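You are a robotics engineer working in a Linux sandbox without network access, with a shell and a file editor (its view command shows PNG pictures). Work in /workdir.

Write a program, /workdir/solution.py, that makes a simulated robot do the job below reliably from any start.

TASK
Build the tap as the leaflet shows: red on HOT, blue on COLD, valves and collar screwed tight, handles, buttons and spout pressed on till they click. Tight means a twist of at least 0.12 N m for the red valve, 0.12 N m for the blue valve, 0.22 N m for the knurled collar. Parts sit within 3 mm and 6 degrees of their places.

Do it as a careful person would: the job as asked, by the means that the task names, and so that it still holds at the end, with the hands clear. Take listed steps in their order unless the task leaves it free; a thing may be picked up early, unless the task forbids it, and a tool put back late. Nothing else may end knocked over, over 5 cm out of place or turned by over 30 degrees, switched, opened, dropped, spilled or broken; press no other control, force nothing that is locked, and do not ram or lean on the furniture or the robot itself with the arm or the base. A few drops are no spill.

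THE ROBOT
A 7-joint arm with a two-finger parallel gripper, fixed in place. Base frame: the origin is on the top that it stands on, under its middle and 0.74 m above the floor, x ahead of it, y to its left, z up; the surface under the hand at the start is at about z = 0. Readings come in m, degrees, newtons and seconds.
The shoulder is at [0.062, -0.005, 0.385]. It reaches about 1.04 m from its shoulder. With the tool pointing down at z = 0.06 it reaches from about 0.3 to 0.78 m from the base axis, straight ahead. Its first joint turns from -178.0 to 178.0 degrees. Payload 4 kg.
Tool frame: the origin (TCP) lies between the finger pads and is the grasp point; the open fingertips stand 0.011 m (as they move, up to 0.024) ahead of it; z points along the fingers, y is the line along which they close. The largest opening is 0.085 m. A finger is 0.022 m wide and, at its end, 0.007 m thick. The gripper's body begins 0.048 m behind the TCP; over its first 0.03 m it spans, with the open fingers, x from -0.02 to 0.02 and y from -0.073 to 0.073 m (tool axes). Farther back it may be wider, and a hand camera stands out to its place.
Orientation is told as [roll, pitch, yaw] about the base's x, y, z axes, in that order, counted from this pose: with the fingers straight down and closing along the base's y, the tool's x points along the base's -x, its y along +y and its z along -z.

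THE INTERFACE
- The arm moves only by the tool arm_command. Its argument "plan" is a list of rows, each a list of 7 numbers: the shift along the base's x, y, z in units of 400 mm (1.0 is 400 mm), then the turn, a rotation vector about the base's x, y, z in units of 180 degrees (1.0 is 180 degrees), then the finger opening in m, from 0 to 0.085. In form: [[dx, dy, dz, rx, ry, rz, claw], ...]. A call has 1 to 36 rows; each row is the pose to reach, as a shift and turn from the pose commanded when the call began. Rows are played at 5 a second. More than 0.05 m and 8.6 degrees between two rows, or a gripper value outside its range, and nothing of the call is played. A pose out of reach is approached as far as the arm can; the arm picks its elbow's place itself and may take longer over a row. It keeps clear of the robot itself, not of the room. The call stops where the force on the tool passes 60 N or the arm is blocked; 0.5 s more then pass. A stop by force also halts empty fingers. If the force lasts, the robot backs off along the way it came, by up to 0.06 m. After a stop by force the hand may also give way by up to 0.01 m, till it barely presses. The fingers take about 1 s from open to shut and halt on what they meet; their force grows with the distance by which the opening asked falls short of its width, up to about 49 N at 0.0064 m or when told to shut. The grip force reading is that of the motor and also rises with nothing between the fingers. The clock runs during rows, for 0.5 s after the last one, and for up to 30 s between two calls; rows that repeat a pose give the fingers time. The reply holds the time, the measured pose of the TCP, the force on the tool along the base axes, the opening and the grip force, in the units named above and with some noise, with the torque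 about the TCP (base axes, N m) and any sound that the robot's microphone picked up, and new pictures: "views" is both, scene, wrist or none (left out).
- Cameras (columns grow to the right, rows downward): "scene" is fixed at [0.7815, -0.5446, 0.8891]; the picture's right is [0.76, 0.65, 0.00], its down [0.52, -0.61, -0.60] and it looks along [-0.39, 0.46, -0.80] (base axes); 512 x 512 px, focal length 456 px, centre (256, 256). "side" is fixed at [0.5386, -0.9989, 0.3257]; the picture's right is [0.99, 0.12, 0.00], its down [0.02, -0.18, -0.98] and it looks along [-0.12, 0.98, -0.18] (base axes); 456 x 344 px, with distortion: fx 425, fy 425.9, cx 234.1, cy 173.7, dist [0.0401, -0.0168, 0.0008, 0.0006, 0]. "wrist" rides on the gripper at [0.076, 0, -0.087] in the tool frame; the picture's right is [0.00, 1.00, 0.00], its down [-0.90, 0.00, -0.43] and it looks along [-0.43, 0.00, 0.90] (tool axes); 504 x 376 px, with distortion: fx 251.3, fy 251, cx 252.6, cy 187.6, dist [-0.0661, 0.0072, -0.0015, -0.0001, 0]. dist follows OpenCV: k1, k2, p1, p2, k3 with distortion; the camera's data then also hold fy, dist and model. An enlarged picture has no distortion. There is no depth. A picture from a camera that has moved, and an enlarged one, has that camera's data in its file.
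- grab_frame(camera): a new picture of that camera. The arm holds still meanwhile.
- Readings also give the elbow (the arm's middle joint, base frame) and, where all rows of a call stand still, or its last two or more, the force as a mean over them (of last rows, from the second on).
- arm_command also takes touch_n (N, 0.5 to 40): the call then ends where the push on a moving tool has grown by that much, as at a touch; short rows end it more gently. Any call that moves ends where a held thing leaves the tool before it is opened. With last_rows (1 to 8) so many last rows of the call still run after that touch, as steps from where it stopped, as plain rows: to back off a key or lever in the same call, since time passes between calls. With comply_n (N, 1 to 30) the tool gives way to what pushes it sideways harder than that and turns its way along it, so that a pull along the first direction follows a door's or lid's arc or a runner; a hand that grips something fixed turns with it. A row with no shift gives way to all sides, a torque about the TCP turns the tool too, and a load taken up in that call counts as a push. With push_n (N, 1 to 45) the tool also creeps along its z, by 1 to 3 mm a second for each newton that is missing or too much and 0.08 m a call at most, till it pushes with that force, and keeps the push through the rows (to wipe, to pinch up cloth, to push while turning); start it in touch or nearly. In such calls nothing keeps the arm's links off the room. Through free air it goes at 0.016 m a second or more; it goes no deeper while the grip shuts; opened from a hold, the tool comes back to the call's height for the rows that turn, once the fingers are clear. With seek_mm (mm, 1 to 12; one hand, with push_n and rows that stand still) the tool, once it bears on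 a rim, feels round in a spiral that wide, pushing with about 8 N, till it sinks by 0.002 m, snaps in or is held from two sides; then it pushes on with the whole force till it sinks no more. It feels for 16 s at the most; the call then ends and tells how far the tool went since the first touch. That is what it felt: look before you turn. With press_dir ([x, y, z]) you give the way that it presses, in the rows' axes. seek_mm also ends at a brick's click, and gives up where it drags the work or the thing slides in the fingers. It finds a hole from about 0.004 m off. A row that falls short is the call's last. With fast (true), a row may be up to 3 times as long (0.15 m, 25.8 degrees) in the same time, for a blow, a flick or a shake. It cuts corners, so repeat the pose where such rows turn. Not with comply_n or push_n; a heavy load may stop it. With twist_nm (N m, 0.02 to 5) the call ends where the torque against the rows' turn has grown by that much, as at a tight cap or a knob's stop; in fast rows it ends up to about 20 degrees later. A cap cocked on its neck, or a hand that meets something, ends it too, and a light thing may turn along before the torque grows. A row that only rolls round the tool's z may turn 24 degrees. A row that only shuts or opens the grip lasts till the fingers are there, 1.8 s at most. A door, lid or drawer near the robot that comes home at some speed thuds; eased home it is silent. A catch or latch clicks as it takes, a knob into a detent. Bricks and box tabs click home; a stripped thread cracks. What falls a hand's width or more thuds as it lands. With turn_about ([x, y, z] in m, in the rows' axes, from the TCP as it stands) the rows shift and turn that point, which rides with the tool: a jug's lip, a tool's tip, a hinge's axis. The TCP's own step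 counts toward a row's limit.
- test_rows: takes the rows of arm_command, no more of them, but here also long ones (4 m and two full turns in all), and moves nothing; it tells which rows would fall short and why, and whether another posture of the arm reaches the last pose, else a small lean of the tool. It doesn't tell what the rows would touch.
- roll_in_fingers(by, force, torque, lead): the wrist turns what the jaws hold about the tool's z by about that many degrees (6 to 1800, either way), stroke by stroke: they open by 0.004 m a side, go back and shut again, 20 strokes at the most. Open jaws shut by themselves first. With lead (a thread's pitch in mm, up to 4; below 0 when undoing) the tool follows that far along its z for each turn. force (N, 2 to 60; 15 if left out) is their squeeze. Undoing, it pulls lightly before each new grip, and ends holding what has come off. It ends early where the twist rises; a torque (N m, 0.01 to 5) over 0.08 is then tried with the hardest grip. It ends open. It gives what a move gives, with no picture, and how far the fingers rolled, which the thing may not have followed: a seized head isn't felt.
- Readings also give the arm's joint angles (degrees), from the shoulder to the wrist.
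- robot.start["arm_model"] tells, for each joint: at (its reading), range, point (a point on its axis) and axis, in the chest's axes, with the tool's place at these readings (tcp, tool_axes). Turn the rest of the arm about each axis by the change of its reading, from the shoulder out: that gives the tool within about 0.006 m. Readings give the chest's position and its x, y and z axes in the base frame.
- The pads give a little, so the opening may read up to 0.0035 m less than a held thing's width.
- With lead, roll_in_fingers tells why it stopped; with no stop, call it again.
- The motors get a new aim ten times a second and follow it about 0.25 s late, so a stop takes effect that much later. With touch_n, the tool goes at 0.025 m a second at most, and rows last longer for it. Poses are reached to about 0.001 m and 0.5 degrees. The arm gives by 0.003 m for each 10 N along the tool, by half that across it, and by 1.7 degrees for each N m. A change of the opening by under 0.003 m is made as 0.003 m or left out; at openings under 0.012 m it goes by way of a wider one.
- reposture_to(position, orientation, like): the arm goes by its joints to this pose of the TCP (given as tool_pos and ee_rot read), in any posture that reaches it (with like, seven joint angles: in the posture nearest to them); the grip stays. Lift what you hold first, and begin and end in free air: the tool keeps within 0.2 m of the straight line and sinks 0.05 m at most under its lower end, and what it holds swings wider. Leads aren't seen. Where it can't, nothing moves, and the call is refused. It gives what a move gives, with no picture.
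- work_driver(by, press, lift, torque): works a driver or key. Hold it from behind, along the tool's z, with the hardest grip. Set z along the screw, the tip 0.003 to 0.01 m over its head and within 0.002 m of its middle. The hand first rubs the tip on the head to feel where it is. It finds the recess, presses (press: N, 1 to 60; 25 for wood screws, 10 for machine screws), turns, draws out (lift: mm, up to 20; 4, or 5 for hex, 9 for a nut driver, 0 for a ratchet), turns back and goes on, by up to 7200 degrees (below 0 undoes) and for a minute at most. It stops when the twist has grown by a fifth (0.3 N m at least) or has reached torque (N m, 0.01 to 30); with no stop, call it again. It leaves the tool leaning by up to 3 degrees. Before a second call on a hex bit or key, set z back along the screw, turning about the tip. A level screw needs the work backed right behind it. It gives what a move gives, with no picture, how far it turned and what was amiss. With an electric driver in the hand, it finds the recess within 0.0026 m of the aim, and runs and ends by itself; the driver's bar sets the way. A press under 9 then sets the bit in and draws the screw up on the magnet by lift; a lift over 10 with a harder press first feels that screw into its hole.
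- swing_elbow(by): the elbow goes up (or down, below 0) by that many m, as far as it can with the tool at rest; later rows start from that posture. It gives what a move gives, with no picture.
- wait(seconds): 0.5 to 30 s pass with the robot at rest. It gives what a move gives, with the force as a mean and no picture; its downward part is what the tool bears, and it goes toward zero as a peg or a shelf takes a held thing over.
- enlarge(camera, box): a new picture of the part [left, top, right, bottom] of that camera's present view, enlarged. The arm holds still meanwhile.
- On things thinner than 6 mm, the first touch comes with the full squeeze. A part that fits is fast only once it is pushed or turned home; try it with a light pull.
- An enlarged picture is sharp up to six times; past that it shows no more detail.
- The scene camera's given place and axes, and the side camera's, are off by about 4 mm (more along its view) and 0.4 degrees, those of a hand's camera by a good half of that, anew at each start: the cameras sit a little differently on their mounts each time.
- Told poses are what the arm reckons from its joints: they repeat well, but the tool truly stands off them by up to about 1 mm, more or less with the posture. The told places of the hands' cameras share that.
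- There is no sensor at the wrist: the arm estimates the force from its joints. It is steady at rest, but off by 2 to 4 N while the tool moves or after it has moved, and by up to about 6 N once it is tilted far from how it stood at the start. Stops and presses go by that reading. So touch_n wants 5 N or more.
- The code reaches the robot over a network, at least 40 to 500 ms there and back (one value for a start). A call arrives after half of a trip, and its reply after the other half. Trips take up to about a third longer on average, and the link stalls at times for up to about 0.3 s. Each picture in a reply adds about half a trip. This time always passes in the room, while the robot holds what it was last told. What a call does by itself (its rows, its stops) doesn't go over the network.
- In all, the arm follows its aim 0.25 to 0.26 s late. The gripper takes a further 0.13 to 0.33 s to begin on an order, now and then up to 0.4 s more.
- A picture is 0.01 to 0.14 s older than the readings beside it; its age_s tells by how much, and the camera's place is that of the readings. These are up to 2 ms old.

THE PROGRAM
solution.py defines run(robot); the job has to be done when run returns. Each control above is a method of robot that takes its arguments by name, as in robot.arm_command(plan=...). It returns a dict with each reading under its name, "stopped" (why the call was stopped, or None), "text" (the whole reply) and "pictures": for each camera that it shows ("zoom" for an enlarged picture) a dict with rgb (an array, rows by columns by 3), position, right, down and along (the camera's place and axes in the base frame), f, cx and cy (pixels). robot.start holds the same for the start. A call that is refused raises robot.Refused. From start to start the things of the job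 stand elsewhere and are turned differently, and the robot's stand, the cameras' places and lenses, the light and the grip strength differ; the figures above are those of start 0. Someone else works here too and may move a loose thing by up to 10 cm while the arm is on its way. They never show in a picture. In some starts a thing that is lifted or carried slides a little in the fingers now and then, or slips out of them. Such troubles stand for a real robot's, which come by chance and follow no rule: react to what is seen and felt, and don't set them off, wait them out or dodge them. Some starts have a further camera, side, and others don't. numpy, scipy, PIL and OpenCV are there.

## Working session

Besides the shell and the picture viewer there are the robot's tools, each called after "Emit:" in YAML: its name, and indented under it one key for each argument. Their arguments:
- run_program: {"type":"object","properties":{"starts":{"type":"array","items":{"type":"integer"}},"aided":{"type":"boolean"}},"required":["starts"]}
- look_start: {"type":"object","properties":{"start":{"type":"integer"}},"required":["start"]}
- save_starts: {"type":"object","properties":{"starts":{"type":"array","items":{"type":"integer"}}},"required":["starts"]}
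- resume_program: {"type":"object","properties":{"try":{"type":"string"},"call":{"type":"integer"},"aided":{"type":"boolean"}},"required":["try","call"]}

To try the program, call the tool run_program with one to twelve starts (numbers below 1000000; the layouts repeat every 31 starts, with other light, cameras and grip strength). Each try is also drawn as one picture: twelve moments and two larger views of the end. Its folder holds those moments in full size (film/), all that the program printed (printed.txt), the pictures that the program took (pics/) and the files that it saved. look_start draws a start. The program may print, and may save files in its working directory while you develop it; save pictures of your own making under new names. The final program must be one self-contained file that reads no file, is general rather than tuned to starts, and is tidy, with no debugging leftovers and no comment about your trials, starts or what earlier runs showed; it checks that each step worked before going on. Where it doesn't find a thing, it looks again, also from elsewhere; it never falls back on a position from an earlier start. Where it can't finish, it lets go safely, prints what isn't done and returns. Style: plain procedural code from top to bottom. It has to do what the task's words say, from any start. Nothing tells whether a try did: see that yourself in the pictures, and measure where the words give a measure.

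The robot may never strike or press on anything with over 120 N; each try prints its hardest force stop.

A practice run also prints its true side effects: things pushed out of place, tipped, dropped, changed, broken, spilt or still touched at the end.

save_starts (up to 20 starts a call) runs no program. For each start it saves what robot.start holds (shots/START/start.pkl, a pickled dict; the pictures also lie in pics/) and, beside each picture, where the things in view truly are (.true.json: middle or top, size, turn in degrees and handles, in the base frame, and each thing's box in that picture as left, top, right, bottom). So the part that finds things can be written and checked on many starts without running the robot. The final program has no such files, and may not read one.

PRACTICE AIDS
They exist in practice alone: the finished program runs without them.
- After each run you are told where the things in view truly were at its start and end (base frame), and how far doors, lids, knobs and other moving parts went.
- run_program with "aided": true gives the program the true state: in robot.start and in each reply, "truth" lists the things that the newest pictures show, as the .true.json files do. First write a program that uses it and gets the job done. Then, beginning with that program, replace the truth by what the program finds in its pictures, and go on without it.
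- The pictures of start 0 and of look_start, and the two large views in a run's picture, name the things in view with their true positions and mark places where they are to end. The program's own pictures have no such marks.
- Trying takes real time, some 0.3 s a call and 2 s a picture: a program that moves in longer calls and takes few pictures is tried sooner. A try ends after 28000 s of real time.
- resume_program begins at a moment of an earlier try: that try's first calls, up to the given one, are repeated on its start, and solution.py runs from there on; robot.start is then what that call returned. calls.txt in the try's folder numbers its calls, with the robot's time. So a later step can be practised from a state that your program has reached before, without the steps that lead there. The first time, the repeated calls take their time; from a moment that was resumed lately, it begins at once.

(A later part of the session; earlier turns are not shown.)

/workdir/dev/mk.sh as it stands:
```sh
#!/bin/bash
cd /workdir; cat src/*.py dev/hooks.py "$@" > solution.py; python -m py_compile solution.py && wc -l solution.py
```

Emit:
run_program:
  starts: [175,1001,1002,1003,1004,1005,1006,1007,1008,1009,1010,1016]
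  aided: true

```text
start 175: the program ran to its end; ended at 41 s after 44 calls; force stops 0; side effects: none; picture: runs/060_start175/film.png
truly, at the start (base frame, m): valve shroud middle [0.415, 0.111, 0.01], turned -62.0 degrees; valve shroud middle [0.573, 0.045, 0.01], turned -162.0 degrees; white spout liner middle [0.724, 0.24, 0.016], turned -34.0 degrees; red valve middle [0.49, -0.032, 0.012], turned -82.0 degrees; red cross handle middle [0.867, 0.149, 0.011], turned -6.0 degrees; red index button middle [0.466, 0.241, 0.008], turned 113.0 degrees; blue valve middle [0.492, -0.208, 0.012], turned -83.0 degrees; blue cross handle middle [0.639, 0.349, 0.011], turned -112.0 degrees; blue index button middle [0.782, 0.249, 0.008], turned 44.0 degrees; knurled collar middle [0.643, 0.098, 0.012], turned 91.0 degrees; swan neck spout middle [0.313, -0.101, 0.081], turned 45.0 degrees
truly, at the end (base frame, m): valve shroud middle [0.415, 0.111, 0.01], turned -62.0 degrees; valve shroud middle [0.573, 0.045, 0.01], turned -162.0 degrees; white spout liner middle [0.724, 0.24, 0.016], turned -34.0 degrees; red valve middle [0.49, -0.032, 0.012], turned -82.0 degrees; red cross handle middle [0.867, 0.149, 0.011], turned -6.0 degrees; red index button middle [0.466, 0.241, 0.008], turned 113.0 degrees; blue valve middle [0.492, -0.208, 0.012], turned -83.0 degrees; blue cross handle middle [0.639, 0.349, 0.011], turned -112.0 degrees; blue index button middle [0.782, 0.249, 0.008], turned 44.0 degrees; knurled collar middle [0.643, 0.098, 0.012], turned 91.0 degrees; swan neck spout middle [0.313, -0.101, 0.081], turned 45.0 degrees; leaflet middle [0.28, 0.304, 0.133], turned 41.0 degrees
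SEE [] spout at [-249.   52.] calls 44

start 1001: the program ran to its end; ended at 59 s after 45 calls; force stops 0; side effects: none; picture: runs/060_start1001/film.png
truly, at the start (base frame, m): valve shroud middle [0.833, -0.137, 0.01], turned -23.0 degrees; valve shroud middle [0.462, -0.22, 0.01], turned 141.0 degrees; white spout liner middle [0.386, 0.232, 0.016], turned 152.0 degrees; red valve middle [0.452, 0.09, 0.012], turned -152.0 degrees; red cross handle middle [0.495, -0.438, 0.011], turned 17.0 degrees; red index button middle [0.656, -0.265, 0.008], turned 95.0 degrees; blue valve middle [0.442, -0.148, 0.012], turned 41.0 degrees; blue cross handle middle [0.751, -0.366, 0.011], turned 79.0 degrees; blue index button middle [0.542, -0.21, 0.008], turned -55.0 degrees; knurled collar middle [0.318, -0.17, 0.012], turned 85.0 degrees; swan neck spout middle [0.323, 0.111, 0.081], turned -45.0 degrees; leaflet middle [0.719, 0.138, 0.133], turned -41.0 degrees
truly, at the end (base frame, m): valve shroud middle [0.833, -0.137, 0.01], turned -23.0 degrees; valve shroud middle [0.462, -0.22, 0.01], turned 141.0 degrees; white spout liner middle [0.386, 0.232, 0.016], turned 152.0 degrees; red valve middle [0.452, 0.09, 0.012], turned -152.0 degrees; red cross handle middle [0.495, -0.438, 0.011], turned 17.0 degrees; red index button middle [0.656, -0.265, 0.008], turned 95.0 degrees; blue valve middle [0.442, -0.148, 0.012], turned 41.0 degrees; blue cross handle middle [0.751, -0.366, 0.011], turned 79.0 degrees; blue index button middle [0.542, -0.21, 0.008], turned -55.0 degrees; knurled collar middle [0.318, -0.17, 0.012], turned 85.0 degrees; swan neck spout middle [0.323, 0.111, 0.081], turned -45.0 degrees; leaflet middle [0.719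, 0.138, 0.133], turned -41.0 degrees
SEE [] spout at [-252.   52.] calls 45

start 1002: the program ran to its end; ended at 58 s after 49 calls; force stops 0; side effects: none; picture: runs/060_start1002/film.png
truly, at the start (base frame, m): valve shroud middle [0.201, -0.229, 0.01], turned -110.0 degrees; valve shroud middle [0.563, -0.458, 0.01], turned -59.0 degrees; white spout liner middle [0.629, -0.242, 0.016], turned -103.0 degrees; red valve middle [0.774, -0.255, 0.012], turned -94.0 degrees; red cross handle middle [0.71, -0.073, 0.011], turned 41.0 degrees; red index button middle [0.852, -0.136, 0.008], turned -54.0 degrees; blue valve middle [0.695, -0.205, 0.012], turned -121.0 degrees; blue cross handle middle [0.541, -0.087, 0.011], turned -74.0 degrees; blue index button middle [0.337, 0.077, 0.008], turned -81.0 degrees; knurled collar middle [0.402, -0.02, 0.012], turned 98.0 degrees; swan neck spout middle [0.738, -0.464, 0.081], turned 135.0 degrees
truly, at the end (base frame, m): valve shroud middle [0.201, -0.229, 0.01], turned -110.0 degrees; valve shroud middle [0.563, -0.458, 0.01], turned -59.0 degrees; white spout liner middle [0.629, -0.242, 0.016], turned -103.0 degrees; red valve middle [0.774, -0.255, 0.012], turned -94.0 degrees; red cross handle middle [0.71, -0.073, 0.011], turned 41.0 degrees; red index button middle [0.852, -0.136, 0.008], turned -54.0 degrees; blue valve middle [0.695, -0.205, 0.012], turned -121.0 degrees; blue cross handle middle [0.541, -0.087, 0.011], turned -74.0 degrees; blue index button middle [0.337, 0.077, 0.008], turned -81.0 degrees; knurled collar middle [0.402, -0.02, 0.012], turned 98.0 degrees; swan neck spout middle [0.738, -0.464, 0.081], turned 135.0 degrees; leaflet middle [0.346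, -0.461, 0.133], turned 131.0 degrees
SEE [] spout at [-250.   50.] calls 49

start 1003: the program ran to its end; ended at 78 s after 49 calls; force stops 0; side effects: none; picture: runs/060_start1003/film.png
truly, at the start (base frame, m): valve shroud middle [0.543, 0.353, 0.01], turned -100.0 degrees; valve shroud middle [0.443, 0.245, 0.01], turned 32.0 degrees; white spout liner middle [0.327, -0.116, 0.016], turned -67.0 degrees; red valve middle [0.262, 0.069, 0.012], turned -176.0 degrees; red cross handle middle [0.693, 0.312, 0.011], turned 153.0 degrees; red index button middle [0.715, 0.174, 0.008], turned -55.0 degrees; blue valve middle [0.659, 0.077, 0.012], turned 35.0 degrees; blue cross handle middle [0.891, 0.431, 0.011], turned 20.0 degrees; blue index button middle [0.56, 0.083, 0.008], turned -107.0 degrees; knurled collar middle [0.859, 0.229, 0.012], turned 13.0 degrees; swan neck spout middle [0.349, 0.005, 0.081], turned 45.0 degrees
truly, at the end (base frame, m): valve shroud middle [0.543, 0.353, 0.01], turned -100.0 degrees; valve shroud middle [0.443, 0.245, 0.01], turned 32.0 degrees; white spout liner middle [0.327, -0.116, 0.016], turned -67.0 degrees; red valve middle [0.262, 0.069, 0.012], turned -176.0 degrees; red cross handle middle [0.693, 0.312, 0.011], turned 153.0 degrees; red index button middle [0.715, 0.174, 0.008], turned -55.0 degrees; blue valve middle [0.659, 0.077, 0.012], turned 35.0 degrees; blue cross handle middle [0.891, 0.431, 0.011], turned 20.0 degrees; blue index button middle [0.56, 0.083, 0.008], turned -107.0 degrees; knurled collar middle [0.859, 0.229, 0.012], turned 13.0 degrees; swan neck spout middle [0.349, 0.005, 0.081], turned 45.0 degrees; leaflet middle [0.292, 0.368, 0.133], turned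 54.0 degrees
SEE [] spout at [-251.   52.] calls 49

start 1004: the program ran to its end; ended at 47 s after 45 calls; force stops 0; side effects: none; picture: runs/060_start1004/film.png
truly, at the start (base frame, m): valve shroud middle [0.595, 0.32, 0.01], turned -88.0 degrees; valve shroud middle [0.808, -0.028, 0.01], turned 50.0 degrees; white spout liner middle [0.542, 0.142, 0.016], turned -149.0 degrees; red valve middle [0.408, 0.163, 0.012], turned 43.0 degrees; red cross handle middle [0.756, 0.109, 0.011], turned 4.0 degrees; red index button middle [0.407, -0.043, 0.008], turned 101.0 degrees; blue valve middle [0.415, 0.336, 0.012], turned 103.0 degrees; blue cross handle middle [0.679, 0.312, 0.011], turned 37.0 degrees; blue index button middle [0.862, 0.156, 0.008], turned 32.0 degrees; knurled collar middle [0.653, 0.013, 0.012], turned -176.0 degrees; swan neck spout middle [0.35, 0.207, 0.081], turned 0.0 degrees
truly, at the end (base frame, m): valve shroud middle [0.595, 0.32, 0.01], turned -88.0 degrees; valve shroud middle [0.808, -0.028, 0.01], turned 50.0 degrees; white spout liner middle [0.542, 0.142, 0.016], turned -149.0 degrees; red valve middle [0.408, 0.163, 0.012], turned 43.0 degrees; red cross handle middle [0.756, 0.109, 0.011], turned 4.0 degrees; red index button middle [0.407, -0.043, 0.008], turned 101.0 degrees; blue valve middle [0.415, 0.336, 0.012], turned 103.0 degrees; blue cross handle middle [0.679, 0.312, 0.011], turned 37.0 degrees; blue index button middle [0.862, 0.156, 0.008], turned 32.0 degrees; knurled collar middle [0.653, 0.013, 0.012], turned -176.0 degrees; swan neck spout middle [0.35, 0.207, 0.081], turned 0.0 degrees; leaflet middle [0.677, 0.482, 0.133], turned -3.0 degrees
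SEE [] spout at [-250.   51.] calls 45

start 1005: the program ran to its end; ended at 48 s after 50 calls; force stops 0; side effects: none; picture: runs/060_start1005/film.png
truly, at the start (base frame, m): valve shroud middle [0.627, -0.128, 0.01], turned -35.0 degrees; valve shroud middle [0.581, -0.422, 0.01], turned -42.0 degrees; white spout liner middle [0.581, 0.074, 0.016], turned 176.0 degrees; red valve middle [0.61, -0.213, 0.012], turned 145.0 degrees; red cross handle middle [0.358, 0.002, 0.011], turned -78.0 degrees; red index button middle [0.662, -0.298, 0.008], turned -170.0 degrees; blue valve middle [0.761, -0.249, 0.012], turned -170.0 degrees; blue cross handle middle [0.258, -0.271, 0.011], turned 44.0 degrees; blue index button middle [0.276, -0.116, 0.008], turned 83.0 degrees; knurled collar middle [0.444, -0.147, 0.012], turned -15.0 degrees; swan neck spout middle [0.738, -0.465, 0.081], turned 135.0 degrees
truly, at the end (base frame, m): valve shroud middle [0.627, -0.128, 0.01], turned -35.0 degrees; valve shroud middle [0.581, -0.422, 0.01], turned -42.0 degrees; white spout liner middle [0.581, 0.074, 0.016], turned 176.0 degrees; red valve middle [0.61, -0.213, 0.012], turned 145.0 degrees; red cross handle middle [0.358, 0.002, 0.011], turned -78.0 degrees; red index button middle [0.662, -0.298, 0.008], turned -170.0 degrees; blue valve middle [0.761, -0.249, 0.012], turned -170.0 degrees; blue cross handle middle [0.258, -0.271, 0.011], turned 44.0 degrees; blue index button middle [0.276, -0.116, 0.008], turned 83.0 degrees; knurled collar middle [0.444, -0.147, 0.012], turned -15.0 degrees; swan neck spout middle [0.738, -0.465, 0.081], turned 135.0 degrees; leaflet middle [0.404, -0.528, 0.133], turned 147.0 degrees
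SEE [] spout at [-246.   57.] calls 50

start 1006: the program ran to its end; ended at 84 s after 50 calls; force stops 0; side effects: none; picture: runs/060_start1006/film.png
truly, at the start (base frame, m): valve shroud middle [0.491, 0.255, 0.01], turned -89.0 degrees; valve shroud middle [0.765, 0.165, 0.01], turned 166.0 degrees; white spout liner middle [0.388, 0.221, 0.016], turned 1.0 degrees; red valve middle [0.264, 0.1, 0.012], turned -17.0 degrees; red cross handle middle [0.645, 0.333, 0.011], turned -13.0 degrees; red index button middle [0.835, 0.207, 0.008], turned 10.0 degrees; blue valve middle [0.567, 0.115, 0.012], turned -180.0 degrees; blue cross handle middle [0.718, 0.399, 0.011], turned 94.0 degrees; blue index button middle [0.604, 0.508, 0.008], turned 30.0 degrees; knurled collar middle [0.734, 0.264, 0.012], turned -92.0 degrees; swan neck spout middle [0.313, -0.03, 0.081], turned 45.0 degrees; leaflet middle [0.318, 0.373, 0.133], turned 42.0 degrees
truly, at the end (base frame, m): valve shroud middle [0.491, 0.255, 0.01], turned -89.0 degrees; valve shroud middle [0.765, 0.165, 0.01], turned 166.0 degrees; white spout liner middle [0.388, 0.221, 0.016], turned 1.0 degrees; red valve middle [0.264, 0.1, 0.012], turned -17.0 degrees; red cross handle middle [0.645, 0.333, 0.011], turned -13.0 degrees; red index button middle [0.835, 0.207, 0.008], turned 10.0 degrees; blue valve middle [0.567, 0.115, 0.012], turned -180.0 degrees; blue cross handle middle [0.718, 0.399, 0.011], turned 94.0 degrees; blue index button middle [0.604, 0.508, 0.008], turned 30.0 degrees; knurled collar middle [0.734, 0.264, 0.012], turned -92.0 degrees; swan neck spout middle [0.313, -0.03, 0.081], turned 45.0 degrees; leaflet middle [0.318, 0.373, 0.133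], turned 42.0 degrees
SEE [] spout at [-251.   52.] calls 50

start 1007: the program ran to its end; ended at 62 s after 47 calls; force stops 0; side effects: none; picture: runs/060_start1007/film.png
truly, at the start (base frame, m): valve shroud middle [0.833, 0.337, 0.01], turned -155.0 degrees; valve shroud middle [0.397, 0.044, 0.01], turned -61.0 degrees; white spout liner middle [0.767, 0.193, 0.016], turned -38.0 degrees; red valve middle [0.407, 0.246, 0.013], turned -79.0 degrees; red cross handle middle [0.457, 0.342, 0.011], turned -141.0 degrees; red index button middle [0.67, 0.312, 0.008], turned 53.0 degrees; blue valve middle [0.623, 0.19, 0.012], turned -15.0 degrees; blue cross handle middle [0.55, 0.444, 0.011], turned 162.0 degrees; blue index button middle [0.679, 0.09, 0.008], turned 137.0 degrees; knurled collar middle [0.525, 0.126, 0.012], turned 178.0 degrees; swan neck spout middle [0.313, 0.04, 0.081], turned 45.0 degrees
truly, at the end (base frame, m): valve shroud middle [0.833, 0.337, 0.01], turned -155.0 degrees; valve shroud middle [0.397, 0.044, 0.01], turned -61.0 degrees; white spout liner middle [0.767, 0.193, 0.016], turned -38.0 degrees; red valve middle [0.407, 0.246, 0.013], turned -79.0 degrees; red cross handle middle [0.457, 0.342, 0.011], turned -141.0 degrees; red index button middle [0.67, 0.312, 0.008], turned 53.0 degrees; blue valve middle [0.623, 0.19, 0.012], turned -15.0 degrees; blue cross handle middle [0.55, 0.444, 0.011], turned 162.0 degrees; blue index button middle [0.679, 0.09, 0.008], turned 137.0 degrees; knurled collar middle [0.525, 0.126, 0.012], turned 178.0 degrees; swan neck spout middle [0.313, 0.04, 0.081], turned 45.0 degrees; leaflet middle [0.295, 0.464, 0.133], turned 33.0 degrees
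SEE [] spout at [-251.   51.] calls 47

start 1008: the program ran to its end; ended at 65 s after 49 calls; force stops 0; side effects: none; picture: runs/060_start1008/film.png
truly, at the start (base frame, m): valve shroud middle [0.579, 0.326, 0.01], turned -111.0 degrees; valve shroud middle [0.781, 0.459, 0.01], turned 21.0 degrees; white spout liner middle [0.293, 0.154, 0.016], turned -20.0 degrees; red valve middle [0.592, -0.073, 0.012], turned 147.0 degrees; red cross handle middle [0.454, 0.231, 0.011], turned -99.0 degrees; red index button middle [0.709, 0.182, 0.008], turned 115.0 degrees; blue valve middle [0.507, -0.087, 0.012], turned -157.0 degrees; blue cross handle middle [0.612, 0.089, 0.011], turned 57.0 degrees; blue index button middle [0.592, 0.159, 0.008], turned 157.0 degrees; knurled collar middle [0.666, 0.366, 0.012], turned 80.0 degrees; swan neck spout middle [0.313, -0.03, 0.081], turned 45.0 degrees; leaflet middle [0.288, 0.353, 0.133], turned 43.0 degrees
truly, at the end (base frame, m): valve shroud middle [0.579, 0.326, 0.01], turned -111.0 degrees; valve shroud middle [0.781, 0.459, 0.01], turned 21.0 degrees; white spout liner middle [0.293, 0.154, 0.016], turned -20.0 degrees; red valve middle [0.592, -0.073, 0.012], turned 147.0 degrees; red cross handle middle [0.454, 0.231, 0.011], turned -99.0 degrees; red index button middle [0.709, 0.182, 0.008], turned 115.0 degrees; blue valve middle [0.507, -0.087, 0.012], turned -157.0 degrees; blue cross handle middle [0.612, 0.089, 0.011], turned 57.0 degrees; blue index button middle [0.592, 0.159, 0.008], turned 157.0 degrees; knurled collar middle [0.666, 0.366, 0.012], turned 80.0 degrees; swan neck spout middle [0.313, -0.03, 0.081], turned 45.0 degrees; leaflet middle [0.288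, 0.353, 0.133], turned 43.0 degrees
SEE [] spout at [-248.   53.] calls 49

start 1009: the program ran to its end; ended at 52 s after 44 calls; force stops 0; side effects: none; picture: runs/060_start1009/film.png
truly, at the start (base frame, m): valve shroud middle [0.572, 0.279, 0.01], turned 75.0 degrees; valve shroud middle [0.456, 0.295, 0.01], turned -176.0 degrees; white spout liner middle [0.696, 0.022, 0.016], turned -32.0 degrees; red valve middle [0.426, 0.138, 0.012], turned 62.0 degrees; red cross handle middle [0.788, 0.267, 0.011], turned -26.0 degrees; red index button middle [0.344, 0.34, 0.008], turned -74.0 degrees; blue valve middle [0.364, -0.002, 0.012], turned 94.0 degrees; blue cross handle middle [0.613, 0.093, 0.011], turned -35.0 degrees; blue index button middle [0.832, 0.078, 0.008], turned -138.0 degrees; knurled collar middle [0.727, 0.1, 0.012], turned -173.0 degrees; swan neck spout middle [0.25, 0.207, 0.081], turned 0.0 degrees; leaflet middle [0.506, 0.478, 0.133], turned 0.0 degrees
truly, at the end (base frame, m): valve shroud middle [0.572, 0.279, 0.01], turned 75.0 degrees; valve shroud middle [0.456, 0.295, 0.01], turned -176.0 degrees; white spout liner middle [0.696, 0.022, 0.016], turned -32.0 degrees; red valve middle [0.426, 0.138, 0.012], turned 62.0 degrees; red cross handle middle [0.788, 0.267, 0.011], turned -26.0 degrees; red index button middle [0.344, 0.34, 0.008], turned -74.0 degrees; blue valve middle [0.364, -0.002, 0.012], turned 94.0 degrees; blue cross handle middle [0.613, 0.093, 0.011], turned -35.0 degrees; blue index button middle [0.832, 0.078, 0.008], turned -138.0 degrees; knurled collar middle [0.727, 0.1, 0.012], turned -173.0 degrees; swan neck spout middle [0.25, 0.207, 0.081], turned 0.0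 degrees; leaflet middle [0.506, 0.478, 0.133], turned 0.0 degrees
SEE [] spout at [-253.   52.] calls 44

start 1010: the program ran to its end; ended at 63 s after 45 calls; force stops 0; side effects: none; picture: runs/060_start1010/film.png
truly, at the start (base frame, m): valve shroud middle [0.503, 0.459, 0.01], turned 86.0 degrees; valve shroud middle [0.372, 0.402, 0.01], turned 20.0 degrees; white spout liner middle [0.498, 0.162, 0.016], turned -142.0 degrees; red valve middle [0.247, 0.392, 0.012], turned 148.0 degrees; red cross handle middle [0.721, 0.062, 0.011], turned -43.0 degrees; red index button middle [0.479, 0.11, 0.008], turned 149.0 degrees; blue valve middle [0.398, 0.209, 0.012], turned -107.0 degrees; blue cross handle middle [0.653, 0.247, 0.011], turned -71.0 degrees; blue index button middle [0.776, 0.201, 0.008], turned -167.0 degrees; knurled collar middle [0.57, 0.149, 0.012], turned 49.0 degrees; swan neck spout middle [0.15, 0.307, 0.081], turned 0.0 degrees
truly, at the end (base frame, m): valve shroud middle [0.503, 0.459, 0.01], turned 86.0 degrees; valve shroud middle [0.372, 0.402, 0.01], turned 20.0 degrees; white spout liner middle [0.498, 0.162, 0.016], turned -142.0 degrees; red valve middle [0.247, 0.392, 0.012], turned 148.0 degrees; red cross handle middle [0.721, 0.062, 0.011], turned -43.0 degrees; red index button middle [0.479, 0.11, 0.008], turned 149.0 degrees; blue valve middle [0.398, 0.209, 0.012], turned -107.0 degrees; blue cross handle middle [0.653, 0.247, 0.011], turned -71.0 degrees; blue index button middle [0.776, 0.201, 0.008], turned -167.0 degrees; knurled collar middle [0.57, 0.149, 0.012], turned 49.0 degrees; swan neck spout middle [0.15, 0.307, 0.081], turned 0.0 degrees; leaflet middle [0.362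, 0.618, 0.133], turned 0.0 degrees
SEE [] spout at [-253.   52.] calls 45

start 1016: the program ran to its end; ended at 59 s after 52 calls; force stops 0; side effects: none; picture: runs/060_start1016/film.png
truly, at the start (base frame, m): valve shroud middle [0.357, 0.077, 0.01], turned -64.0 degrees; valve shroud middle [0.176, 0.429, 0.01], turned -24.0 degrees; white spout liner middle [0.393, 0.567, 0.016], turned -47.0 degrees; red valve middle [0.116, 0.56, 0.012], turned 17.0 degrees; red cross handle middle [0.422, 0.447, 0.011], turned -131.0 degrees; red index button middle [0.124, 0.675, 0.008], turned -52.0 degrees; blue valve middle [0.237, 0.558, 0.012], turned 144.0 degrees; blue cross handle middle [0.321, 0.247, 0.011], turned -96.0 degrees; blue index button middle [0.237, 0.361, 0.008], turned -155.0 degrees; knurled collar middle [0.038, 0.47, 0.012], turned -87.0 degrees; swan neck spout middle [0.307, 0.75, 0.081], turned -90.0 degrees
truly, at the end (base frame, m): valve shroud middle [0.357, 0.077, 0.01], turned -64.0 degrees; valve shroud middle [0.176, 0.429, 0.01], turned -24.0 degrees; white spout liner middle [0.393, 0.567, 0.016], turned -47.0 degrees; red valve middle [0.116, 0.56, 0.012], turned 17.0 degrees; red cross handle middle [0.422, 0.447, 0.011], turned -131.0 degrees; red index button middle [0.124, 0.675, 0.008], turned -52.0 degrees; blue valve middle [0.237, 0.558, 0.012], turned 144.0 degrees; blue cross handle middle [0.321, 0.247, 0.011], turned -96.0 degrees; blue index button middle [0.237, 0.361, 0.008], turned -155.0 degrees; knurled collar middle [0.038, 0.47, 0.012], turned -87.0 degrees; swan neck spout middle [0.307, 0.75, 0.081], turned -90.0 degrees; leaflet middle [0.609, 0.415, 0.133], turned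 -99.0 degrees
SEE [] spout at [-248.   55.] calls 52
```

```bash
cd /workdir && for d in runs/060_start*; do f=$d/log.txt; echo "$(basename $d) $(grep -E 'like (scene|wrist) tap' $f | sed -E 's/.*like (.)[a-z]* tap /\1/' | awk '{printf "%s ", $1}') | ink $(grep ' ink ' $f | awk '{printf "%s ", $NF}') | leaf $(grep 'like .* leaflet' $f | sed -E 's/.*like ([sw])[a-z]* leaflet /\1/' | awk '{printf "%s ", $1}') | $(grep -E -B1 'camera (wrist|scene)' $f | grep -oE 'edges [0-9.]+' | awk '{printf "%s ", $2}') | $(grep 'camera scene' $f | sed -E 's/.*camera scene //; s/tap.*//; s/([0-9]\.[0-9])[0-9]+/\1/g; s/ +/ /g')"; done | cut -c1-190; dev/mk.sh
```

```text
060_start1001 w0.72  | ink 0.000 0.247  | leaf s0.63 s0.74  | 0.69 0.61  | [-4.1 8.4 2.3] [ 0.2 0.5 -0.1] 
060_start1002 w0.74  | ink 0.086 0.000  | leaf s0.65 s0.67  | 0.72 0.64  | [ 0.0 11.8 4.7] [ 0.2 -0.0 0.9 ] 
060_start1003 w0.76  | ink 0.156 0.000  | leaf s0.65 s0.73  | 0.70 0.67  | [0.1 4.1 8.7] [ 0.2 0.3 -0.1] 
060_start1004 w0.70  | ink 0.321 0.000  | leaf s0.66 s0.76  | 0.70 0.63  | [-1.1 15.7 3.8] [ 0.3 -0.0 -0.0] 
060_start1005 w0.67  | ink 0.035 0.000  | leaf s0.66 s0.72  | 0.69 0.65  | [ 8.9 7.5 -2.2] [ 0.4 -0.7 0.1 ] 
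060_start1006 w0.71  | ink 0.131 0.000  | leaf s0.63 s0.72  | 0.60 0.61  | [-3.9 6.0 -2.4] [ 0.4 0.1 -0.2] 
060_start1007 w0.75  | ink 0.141 0.000  | leaf s0.69 s0.77  | 0.68 0.64  | [-0.0 2.1 3.9] [0.4 0.3 0.2] 
060_start1008 w0.75  | ink 0.153 0.000  | leaf s0.69 s0.72  | 0.72 0.65  | [3.6 3.2 0.0] [ 0.5 -0.1 0.7] 
060_start1009 w0.71  | ink 0.326 0.000  | leaf s0.66 s0.75  | 0.70 0.64  | [-11.3 5.2 -0.9] [-0.0 0.7 0.2] 
060_start1010 w0.70  | ink 0.358 0.000  | leaf s0.63 s0.65  | 0.68 0.64  | [ 1.6 10.3 9.2] [ 0.5 0.1 -0.0] 
060_start1016 w0.72  | ink 0.000 0.058  | leaf s0.69 s0.68  | 0.68 0.59  | [ 3.7 -2.2 -7.7] [0.0 0.0 0.2] 
060_start175 w0.75  | ink 0.172 0.000  | leaf s0.57 s0.62  | 0.69 0.66  | [-4.7 6.1 -0.1] [ 0.8 -0.1 0.3] 
2036 solution.py
```

Emit:
run_program:
  starts: [175,180,181,182,183,184,185,186,187,188,189,190]

```text
start 175: the program ran to its end; ended at 862 s after 397 calls; force stops 0; side effects: none; picture: runs/061_start175/film.png
truly, at the start (base frame, m): valve shroud middle [0.415, 0.111, 0.01], turned -62.0 degrees; valve shroud middle [0.573, 0.045, 0.01], turned -162.0 degrees; white spout liner middle [0.724, 0.24, 0.016], turned -34.0 degrees; red valve middle [0.49, -0.032, 0.012], turned -82.0 degrees; red cross handle middle [0.867, 0.149, 0.011], turned -6.0 degrees; red index button middle [0.466, 0.241, 0.008], turned 113.0 degrees; blue valve middle [0.492, -0.208, 0.012], turned -83.0 degrees; blue cross handle middle [0.639, 0.349, 0.011], turned -112.0 degrees; blue index button middle [0.782, 0.249, 0.008], turned 44.0 degrees; knurled collar middle [0.643, 0.098, 0.012], turned 91.0 degrees; swan neck spout middle [0.313, -0.101, 0.081], turned 45.0 degrees
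truly, at the end (base frame, m): valve shroud middle [0.551, 0.142, 0.08], turned -72.0 degrees; valve shroud middle [0.425, 0.014, 0.08], turned -131.0 degrees; white spout liner middle [0.488, 0.078, 0.076], turned -15.0 degrees; red valve middle [0.424, 0.014, 0.078], turned 16.0 degrees; red cross handle middle [0.424, 0.014, 0.104], turned -135.0 degrees; red index button middle [0.424, 0.014, 0.118], turned 44.0 degrees; blue valve middle [0.551, 0.142, 0.078], turned 76.0 degrees; blue cross handle middle [0.551, 0.142, 0.104], turned -135.0 degrees; blue index button middle [0.551, 0.142, 0.118], turned 46.0 degrees; knurled collar middle [0.488, 0.078, 0.083], turned 59.0 degrees; swan neck spout middle [0.523, 0.043, 0.131], turned 45.0 degrees; leaflet middle [0.28, 0.304, 0.133], turned 41.0 degrees
The tap is built.
real 1068

start 180: the program ran to its end; ended at 921 s after 396 calls; force stops 0; side effects: none; picture: runs/061_start180/film.png
truly, at the start (base frame, m): valve shroud middle [0.7, 0.343, 0.01], turned -176.0 degrees; valve shroud middle [0.669, 0.053, 0.01], turned -53.0 degrees; white spout liner middle [0.801, 0.271, 0.016], turned 108.0 degrees; red valve middle [0.497, -0.012, 0.012], turned -70.0 degrees; red cross handle middle [0.492, 0.231, 0.011], turned -142.0 degrees; red index button middle [0.679, 0.459, 0.008], turned -66.0 degrees; blue valve middle [0.535, -0.124, 0.012], turned 28.0 degrees; blue cross handle middle [0.8, 0.44, 0.011], turned 33.0 degrees; blue index button middle [0.681, 0.246, 0.008], turned -61.0 degrees; knurled collar middle [0.721, 0.101, 0.012], turned -167.0 degrees; swan neck spout middle [0.349, -0.066, 0.081], turned 45.0 degrees; leaflet middle [0.382, 0.357, 0.133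], turned 39.0 degrees
truly, at the end (base frame, m): valve shroud middle [0.587, 0.177, 0.08], turned 160.0 degrees; valve shroud middle [0.46, 0.049, 0.08], turned -14.0 degrees; white spout liner middle [0.524, 0.113, 0.076], turned 147.0 degrees; red valve middle [0.46, 0.05, 0.078], turned 45.0 degrees; red cross handle middle [0.46, 0.05, 0.104], turned -135.0 degrees; red index button middle [0.46, 0.05, 0.118], turned -134.0 degrees; blue valve middle [0.587, 0.177, 0.078], turned 0.0 degrees; blue cross handle middle [0.587, 0.177, 0.104], turned -45.0 degrees; blue index button middle [0.587, 0.177, 0.118], turned 48.0 degrees; knurled collar middle [0.523, 0.113, 0.083], turned 150.0 degrees; swan neck spout middle [0.558, 0.078, 0.131], turned 45.0 degrees; leaflet middle [0.382, 0.357, 0.133], turned 39.0 degrees
red valve on HOT: it is not where it was
The tap is built.
real 1077

start 181: the program ran to its end; ended at 884 s after 399 calls; force stops 0; side effects: none; picture: runs/061_start181/film.png
truly, at the start (base frame, m): valve shroud middle [0.456, -0.155, 0.01], turned -56.0 degrees; valve shroud middle [0.405, -0.098, 0.01], turned 102.0 degrees; white spout liner middle [0.449, 0.095, 0.016], turned 7.0 degrees; red valve middle [0.37, -0.208, 0.012], turned 94.0 degrees; red cross handle middle [0.694, -0.439, 0.011], turned -171.0 degrees; red index button middle [0.691, -0.261, 0.008], turned 35.0 degrees; blue valve middle [0.59, -0.052, 0.012], turned 18.0 degrees; blue cross handle middle [0.698, -0.064, 0.011], turned 39.0 degrees; blue index button middle [0.693, -0.323, 0.008], turned -99.0 degrees; knurled collar middle [0.547, -0.211, 0.012], turned 12.0 degrees; swan neck spout middle [0.323, 0.111, 0.081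], turned -45.0 degrees
truly, at the end (base frame, m): valve shroud middle [0.439, -0.001, 0.08], turned -44.0 degrees; valve shroud middle [0.566, -0.127, 0.08], turned 142.0 degrees; white spout liner middle [0.502, -0.064, 0.076], turned 0.0 degrees; red valve middle [0.438, 0.0, 0.078], turned 150.0 degrees; red cross handle middle [0.438, 0.0, 0.104], turned 135.0 degrees; red index button middle [0.438, 0.0, 0.118], turned 135.0 degrees; blue valve middle [0.566, -0.127, 0.078], turned 0.0 degrees; blue cross handle middle [0.566, -0.127, 0.104], turned 45.0 degrees; blue index button middle [0.566, -0.127, 0.118], turned -42.0 degrees; knurled collar middle [0.502, -0.064, 0.083], turned 32.0 degrees; swan neck spout middle [0.467, -0.099, 0.131], turned -44.0 degrees; leaflet middle [0.754, 0.101, 0.133], turned -43.0 degrees
The tap is built.
real 1023

start 182: the program ran to its end; ended at 927 s after 419 calls; force stops 0; side effects: none; picture: runs/061_start182/film.png
truly, at the start (base frame, m): valve shroud middle [0.774, -0.101, 0.01], turned -138.0 degrees; valve shroud middle [0.751, -0.214, 0.01], turned 157.0 degrees; white spout liner middle [0.417, 0.191, 0.016], turned 69.0 degrees; red valve middle [0.325, -0.054, 0.012], turned -96.0 degrees; red cross handle middle [0.502, -0.171, 0.011], turned 91.0 degrees; red index button middle [0.17, -0.053, 0.008], turned 60.0 degrees; blue valve middle [0.458, 0.116, 0.012], turned 137.0 degrees; blue cross handle middle [0.592, -0.264, 0.011], turned -22.0 degrees; blue index button middle [0.526, -0.362, 0.008], turned 132.0 degrees; knurled collar middle [0.318, -0.295, 0.012], turned -6.0 degrees; swan neck spout middle [0.252, 0.182, 0.081], turned -45.0 degrees
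truly, at the end (base frame, m): valve shroud middle [0.495, -0.057, 0.08], turned -109.0 degrees; valve shroud middle [0.368, 0.071, 0.08], turned 112.0 degrees; white spout liner middle [0.432, 0.007, 0.076], turned 62.0 degrees; red valve middle [0.368, 0.071, 0.078], turned 0.0 degrees; red cross handle middle [0.368, 0.071, 0.104], turned 135.0 degrees; red index button middle [0.368, 0.071, 0.118], turned 135.0 degrees; blue valve middle [0.495, -0.056, 0.078], turned -180.0 degrees; blue cross handle middle [0.495, -0.056, 0.104], turned -45.0 degrees; blue index button middle [0.495, -0.056, 0.118], turned -46.0 degrees; knurled collar middle [0.431, 0.007, 0.083], turned -2.0 degrees; swan neck spout middle [0.395, -0.028, 0.131], turned -46.0 degrees; leaflet middle [0.6, 0.213, 0.133], turned -44.0 degrees
The tap is built.
real 1084

start 183: the program ran to its end; ended at 1336 s after 555 calls; force stops 0; side effects: none; picture: runs/061_start183/film.png
truly, at the start (base frame, m): valve shroud middle [0.862, 0.22, 0.01], turned 104.0 degrees; valve shroud middle [0.791, 0.041, 0.01], turned -101.0 degrees; white spout liner middle [0.547, -0.05, 0.016], turned 121.0 degrees; red valve middle [0.482, 0.243, 0.012], turned 104.0 degrees; red cross handle middle [0.761, 0.255, 0.011], turned 24.0 degrees; red index button middle [0.348, 0.068, 0.008], turned -124.0 degrees; blue valve middle [0.244, -0.142, 0.012], turned 140.0 degrees; blue cross handle middle [0.568, 0.073, 0.011], turned -147.0 degrees; blue index button middle [0.511, 0.302, 0.008], turned 58.0 degrees; knurled collar middle [0.645, 0.362, 0.012], turned -165.0 degrees; swan neck spout middle [0.313, -0.03, 0.081], turned 45.0 degrees; leaflet middle [0.397, 0.424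, 0.133], turned 57.0 degrees
truly, at the end (base frame, m): valve shroud middle [0.552, 0.212, 0.08], turned 77.0 degrees; valve shroud middle [0.425, 0.084, 0.08], turned -37.0 degrees; white spout liner middle [0.488, 0.149, 0.076], turned 125.0 degrees; red valve middle [0.424, 0.085, 0.078], turned 61.0 degrees; red cross handle middle [0.424, 0.085, 0.104], turned -45.0 degrees; red index button middle [0.424, 0.085, 0.118], turned -135.0 degrees; blue valve middle [0.551, 0.212, 0.078], turned -120.0 degrees; blue cross handle middle [0.551, 0.212, 0.104], turned -135.0 degrees; blue index button middle [0.551, 0.212, 0.118], turned 46.0 degrees; knurled collar middle [0.488, 0.149, 0.083], turned 146.0 degrees; swan neck spout middle [0.523, 0.113, 0.131], turned 45.0 degrees; leaflet middle [0.397, 0.424, 0.133], turned 57.0 degrees
red valve on HOT: stopped in row 3: the held thing left the tool; the commanded pose is now the measured one
red valve on HOT: it slipped out of the fingers
blue valve on COLD: the held thing left the tool; the commanded pose is now the measured one
blue valve on COLD: it slipped out of the fingers
blue valve on COLD: stopped in row 3: the held thing left the tool; the commanded pose is now the measured one
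blue valve on COLD: it slipped out of the fingers
The tap is built.
real 1513

start 184: the program ran to its end; ended at 1739 s after 678 calls; force stops 0; side effects: none; picture: runs/061_start184/film.png
truly, at the start (base frame, m): valve shroud middle [0.594, -0.344, 0.01], turned 110.0 degrees; valve shroud middle [0.621, -0.426, 0.01], turned 171.0 degrees; white spout liner middle [0.597, -0.204, 0.016], turned 84.0 degrees; red valve middle [0.308, -0.16, 0.012], turned -38.0 degrees; red cross handle middle [0.758, -0.424, 0.011], turned 59.0 degrees; red index button middle [0.319, -0.32, 0.008], turned -82.0 degrees; blue valve middle [0.261, -0.171, 0.012], turned 77.0 degrees; blue cross handle middle [0.417, -0.118, 0.011], turned 67.0 degrees; blue index button middle [0.343, -0.428, 0.008], turned -104.0 degrees; knurled collar middle [0.695, -0.309, 0.012], turned -148.0 degrees; swan neck spout middle [0.15, -0.243, 0.081], turned 0.0 degrees; leaflet middle [0.409, 0.06, 0.133], turned 7.0 degrees
truly, at the end (base frame, m): valve shroud middle [0.49, -0.239, 0.08], turned 107.0 degrees; valve shroud middle [0.311, -0.24, 0.08], turned -133.0 degrees; white spout liner middle [0.4, -0.24, 0.076], turned 47.0 degrees; red valve middle [0.31, -0.24, 0.078], turned -74.0 degrees; red cross handle middle [0.31, -0.24, 0.104], turned 0.0 degrees; red index button middle [0.31, -0.24, 0.118], turned -1.0 degrees; blue valve middle [0.49, -0.24, 0.078], turned 178.0 degrees; blue cross handle middle [0.49, -0.24, 0.104], turned 90.0 degrees; blue index button middle [0.49, -0.24, 0.118], turned 0.0 degrees; knurled collar middle [0.4, -0.24, 0.083], turned 166.0 degrees; swan neck spout middle [0.401, -0.29, 0.131], turned 1.0 degrees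; leaflet middle [0.409, 0.06, 0.133], turned 7.0 degrees
spout: the held thing left the tool; the commanded pose is now the measured one
spout: it slipped out of the fingers
spout: the held thing left the tool; the commanded pose is now the measured one
spout: it slipped out of the fingers
spout: the fingers met something on the way down
spout: it is not where it was
The tap is built.
real 2057

start 185: the program ran to its end; ended at 954 s after 386 calls; force stops 0; side effects: none; picture: runs/061_start185/film.png
truly, at the start (base frame, m): valve shroud middle [0.654, -0.23, 0.01], turned -136.0 degrees; valve shroud middle [0.6, -0.357, 0.01], turned -124.0 degrees; white spout liner middle [0.296, -0.408, 0.016], turned 80.0 degrees; red valve middle [0.379, -0.381, 0.012], turned -169.0 degrees; red cross handle middle [0.506, -0.418, 0.011], turned 146.0 degrees; red index button middle [0.342, -0.159, 0.008], turned 81.0 degrees; blue valve middle [0.011, -0.338, 0.012], turned -52.0 degrees; blue cross handle middle [0.733, -0.21, 0.011], turned -168.0 degrees; blue index button middle [0.725, -0.463, 0.008], turned -49.0 degrees; knurled collar middle [0.511, -0.517, 0.012], turned 47.0 degrees; swan neck spout middle [0.1, -0.243, 0.081], turned 0.0 degrees; leaflet middle [0.485, -0.012, 0.133], turned 0.0 degrees
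truly, at the end (base frame, m): valve shroud middle [0.26, -0.241, 0.08], turned -115.0 degrees; valve shroud middle [0.44, -0.24, 0.08], turned -141.0 degrees; white spout liner middle [0.35, -0.24, 0.076], turned 110.0 degrees; red valve middle [0.26, -0.24, 0.078], turned 135.0 degrees; red cross handle middle [0.26, -0.24, 0.104], turned 90.0 degrees; red index button middle [0.26, -0.24, 0.118], turned 0.0 degrees; blue valve middle [0.44, -0.24, 0.078], turned 105.0 degrees; blue cross handle middle [0.44, -0.24, 0.104], turned -90.0 degrees; blue index button middle [0.44, -0.24, 0.118], turned 0.0 degrees; knurled collar middle [0.35, -0.24, 0.083], turned 114.0 degrees; swan neck spout middle [0.35, -0.29, 0.131], turned 0.0 degrees; leaflet middle [0.485, -0.012, 0.133], turned 0.0 degrees
blue valve on COLD: it is not where it was
The tap is built.
real 1038

start 186: the program ran to its end; ended at 1007 s after 448 calls; force stops 0; side effects: none; picture: runs/061_start186/film.png
truly, at the start (base frame, m): valve shroud middle [0.418, -0.153, 0.01], turned -159.0 degrees; valve shroud middle [0.288, -0.113, 0.01], turned -117.0 degrees; white spout liner middle [0.334, -0.201, 0.016], turned -24.0 degrees; red valve middle [0.366, 0.033, 0.012], turned -64.0 degrees; red cross handle middle [0.722, -0.199, 0.011], turned 116.0 degrees; red index button middle [0.493, 0.077, 0.008], turned -177.0 degrees; blue valve middle [0.319, 0.221, 0.012], turned 71.0 degrees; blue cross handle middle [0.528, -0.276, 0.011], turned 23.0 degrees; blue index button middle [0.61, -0.218, 0.008], turned -176.0 degrees; knurled collar middle [0.63, -0.271, 0.012], turned -135.0 degrees; swan neck spout middle [0.323, 0.111, 0.081], turned -45.0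 degrees
truly, at the end (base frame, m): valve shroud middle [0.439, 0.0, 0.08], turned -142.0 degrees; valve shroud middle [0.566, -0.126, 0.08], turned -78.0 degrees; white spout liner middle [0.502, -0.063, 0.076], turned 0.0 degrees; red valve middle [0.438, 0.0, 0.078], turned 165.0 degrees; red cross handle middle [0.438, 0.0, 0.104], turned 135.0 degrees; red index button middle [0.438, 0.0, 0.118], turned 135.0 degrees; blue valve middle [0.566, -0.127, 0.078], turned -30.0 degrees; blue cross handle middle [0.566, -0.127, 0.104], turned 45.0 degrees; blue index button middle [0.566, -0.127, 0.118], turned -44.0 degrees; knurled collar middle [0.502, -0.064, 0.083], turned -116.0 degrees; swan neck spout middle [0.467, -0.099, 0.131], turned -45.0 degrees; leaflet middle [0.738, 0.111, 0.133], turned -33.0 degrees
blue valve on COLD: the fingers did not close on it
blue valve on COLD: it is not where it was
The tap is built.
real 1161

start 187: the program ran to its end; ended at 972 s after 414 calls; force stops 0; side effects: none; picture: runs/061_start187/film.png
truly, at the start (base frame, m): valve shroud middle [0.612, 0.256, 0.01], turned 6.0 degrees; valve shroud middle [0.255, 0.379, 0.01], turned -46.0 degrees; white spout liner middle [0.728, 0.17, 0.016], turned -52.0 degrees; red valve middle [0.399, 0.375, 0.013], turned -76.0 degrees; red cross handle middle [0.554, 0.387, 0.011], turned -115.0 degrees; red index button middle [0.297, 0.241, 0.008], turned 153.0 degrees; blue valve middle [0.485, 0.23, 0.012], turned -89.0 degrees; blue cross handle middle [0.568, 0.174, 0.011], turned -105.0 degrees; blue index button middle [0.595, 0.092, 0.008], turned 26.0 degrees; knurled collar middle [0.366, 0.191, 0.012], turned -8.0 degrees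; swan neck spout middle [0.15, 0.307, 0.081], turned 0.0 degrees
truly, at the end (base frame, m): valve shroud middle [0.311, 0.31, 0.08], turned 33.0 degrees; valve shroud middle [0.49, 0.311, 0.08], turned -53.0 degrees; white spout liner middle [0.4, 0.31, 0.076], turned -76.0 degrees; red valve middle [0.31, 0.31, 0.078], turned -165.0 degrees; red cross handle middle [0.31, 0.31, 0.104], turned -90.0 degrees; red index button middle [0.31, 0.31, 0.118], turned 180.0 degrees; blue valve middle [0.49, 0.31, 0.078], turned 180.0 degrees; blue cross handle middle [0.49, 0.31, 0.104], turned -90.0 degrees; blue index button middle [0.49, 0.31, 0.118], turned -2.0 degrees; knurled collar middle [0.4, 0.31, 0.083], turned 21.0 degrees; swan neck spout middle [0.4, 0.26, 0.131], turned 0.0 degrees; leaflet middle [0.465, 0.588, 0.133], turned 2.0 degrees
The tap is built.
real 1063

start 188: the program ran to its end; ended at 959 s after 393 calls; force stops 0; side effects: none; picture: runs/061_start188/film.png
truly, at the start (base frame, m): valve shroud middle [0.7, 0.107, 0.01], turned 97.0 degrees; valve shroud middle [0.498, -0.183, 0.01], turned -170.0 degrees; white spout liner middle [0.386, 0.066, 0.016], turned -62.0 degrees; red valve middle [0.543, -0.238, 0.012], turned -87.0 degrees; red cross handle middle [0.74, 0.192, 0.011], turned -132.0 degrees; red index button middle [0.609, 0.249, 0.008], turned -55.0 degrees; blue valve middle [0.526, -0.017, 0.012], turned -66.0 degrees; blue cross handle middle [0.797, 0.028, 0.011], turned 121.0 degrees; blue index button middle [0.567, -0.088, 0.008], turned -7.0 degrees; knurled collar middle [0.707, 0.303, 0.012], turned 105.0 degrees; swan neck spout middle [0.278, -0.137, 0.081], turned 45.0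 degrees; leaflet middle [0.317, 0.24, 0.133], turned 45.0 degrees
truly, at the end (base frame, m): valve shroud middle [0.389, -0.022, 0.08], turned 43.0 degrees; valve shroud middle [0.517, 0.107, 0.08], turned -124.0 degrees; white spout liner middle [0.453, 0.043, 0.075], turned -74.0 degrees; red valve middle [0.389, -0.021, 0.078], turned -14.0 degrees; red cross handle middle [0.389, -0.021, 0.104], turned 135.0 degrees; red index button middle [0.389, -0.021, 0.118], turned 44.0 degrees; blue valve middle [0.516, 0.106, 0.078], turned 1.0 degrees; blue cross handle middle [0.516, 0.106, 0.104], turned 135.0 degrees; blue index button middle [0.516, 0.106, 0.118], turned 47.0 degrees; knurled collar middle [0.453, 0.043, 0.083], turned 51.0 degrees; swan neck spout middle [0.488, 0.007, 0.131], turned 45.0 degrees; leaflet middle [0.317, 0.24, 0.133], turned 45.0 degrees
The tap is built.
real 1071

start 189: the program ran to its end; ended at 908 s after 413 calls; force stops 0; side effects: none; picture: runs/061_start189/film.png
truly, at the start (base frame, m): valve shroud middle [0.65, 0.143, 0.01], turned -94.0 degrees; valve shroud middle [0.93, 0.114, 0.01], turned -148.0 degrees; white spout liner middle [0.524, 0.276, 0.016], turned 42.0 degrees; red valve middle [0.613, -0.178, 0.012], turned 103.0 degrees; red cross handle middle [0.593, 0.334, 0.011], turned 58.0 degrees; red index button middle [0.682, 0.333, 0.008], turned 125.0 degrees; blue valve middle [0.377, 0.077, 0.012], turned -35.0 degrees; blue cross handle middle [0.464, 0.222, 0.011], turned 8.0 degrees; blue index button middle [0.729, 0.253, 0.008], turned -79.0 degrees; knurled collar middle [0.638, 0.396, 0.012], turned -142.0 degrees; swan neck spout middle [0.349, -0.066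, 0.081], turned 45.0 degrees; leaflet middle [0.29, 0.314, 0.133], turned 44.0 degrees
truly, at the end (base frame, m): valve shroud middle [0.588, 0.176, 0.08], turned -92.0 degrees; valve shroud middle [0.459, 0.049, 0.08], turned 125.0 degrees; white spout liner middle [0.524, 0.113, 0.076], turned 19.0 degrees; red valve middle [0.46, 0.049, 0.078], turned -151.0 degrees; red cross handle middle [0.46, 0.049, 0.104], turned 45.0 degrees; red index button middle [0.46, 0.049, 0.118], turned -135.0 degrees; blue valve middle [0.587, 0.177, 0.078], turned 0.0 degrees; blue cross handle middle [0.587, 0.177, 0.104], turned -45.0 degrees; blue index button middle [0.587, 0.177, 0.118], turned 45.0 degrees; knurled collar middle [0.523, 0.113, 0.083], turned 168.0 degrees; swan neck spout middle [0.559, 0.078, 0.131], turned 45.0 degrees; leaflet middle [0.29, 0.314, 0.133], turned 44.0 degrees
The tap is built.
real 1101

start 190: the program ran to its end; ended at 1074 s after 473 calls; force stops 0; side effects: none; picture: runs/061_start190/film.png
truly, at the start (base frame, m): valve shroud middle [0.816, 0.265, 0.01], turned 31.0 degrees; valve shroud middle [0.653, 0.102, 0.01], turned -90.0 degrees; white spout liner middle [0.652, 0.183, 0.016], turned 130.0 degrees; red valve middle [0.427, 0.281, 0.012], turned -57.0 degrees; red cross handle middle [0.419, -0.047, 0.011], turned 30.0 degrees; red index button middle [0.335, 0.053, 0.008], turned 81.0 degrees; blue valve middle [0.296, 0.316, 0.012], turned 145.0 degrees; blue cross handle middle [0.672, -0.023, 0.011], turned 94.0 degrees; blue index button middle [0.73, 0.158, 0.008], turned -39.0 degrees; knurled collar middle [0.727, 0.382, 0.012], turned 113.0 degrees; swan neck spout middle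 [0.15, 0.207, 0.081], turned 0.0 degrees; leaflet middle [0.336, 0.513, 0.133], turned 15.0 degrees
truly, at the end (base frame, m): valve shroud middle [0.49, 0.211, 0.08], turned 92.0 degrees; valve shroud middle [0.311, 0.21, 0.08], turned -148.0 degrees; white spout liner middle [0.4, 0.21, 0.076], turned 99.0 degrees; red valve middle [0.31, 0.21, 0.078], turned 180.0 degrees; red cross handle middle [0.31, 0.21, 0.104], turned 0.0 degrees; red index button middle [0.31, 0.21, 0.118], turned -180.0 degrees; blue valve middle [0.49, 0.21, 0.078], turned 165.0 degrees; blue cross handle middle [0.49, 0.21, 0.104], turned 90.0 degrees; blue index button middle [0.49, 0.21, 0.118], turned 1.0 degrees; knurled collar middle [0.4, 0.21, 0.083], turned 173.0 degrees; swan neck spout middle [0.4, 0.16, 0.131], turned 0.0 degrees; leaflet middle [0.336, 0.513, 0.133], turned 15.0 degrees
shroud on HOT: stopped in row 2: the held thing left the tool; the commanded pose is now the measured one
shroud on HOT: it slipped out of the fingers
shroud on HOT: stopped in row 3: the held thing left the tool; the commanded pose is now the measured one
shroud on HOT: it slipped out of the fingers
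shroud on COLD: stopped in row 3: the held thing left the tool; the commanded pose is now the measured one
shroud on COLD: it slipped out of the fingers
shroud on COLD: it is not where it was
The tap is built.
real 1261
```

```bash
cd /workdir && cat src/*.py > solution.py && python -m py_compile solution.py && wc -l solution.py && awk 'length>120' solution.py | wc -l && grep -n -i -E "open\(|imwrite|pickle|truth|debug|hook|start ?[0-9]|trial|TODO" solution.py | head -20; (python -m pyflakes solution.py 2>&1 | head)
```

```text
1918 solution.py
0
python3.13: No module named pyflakes
```

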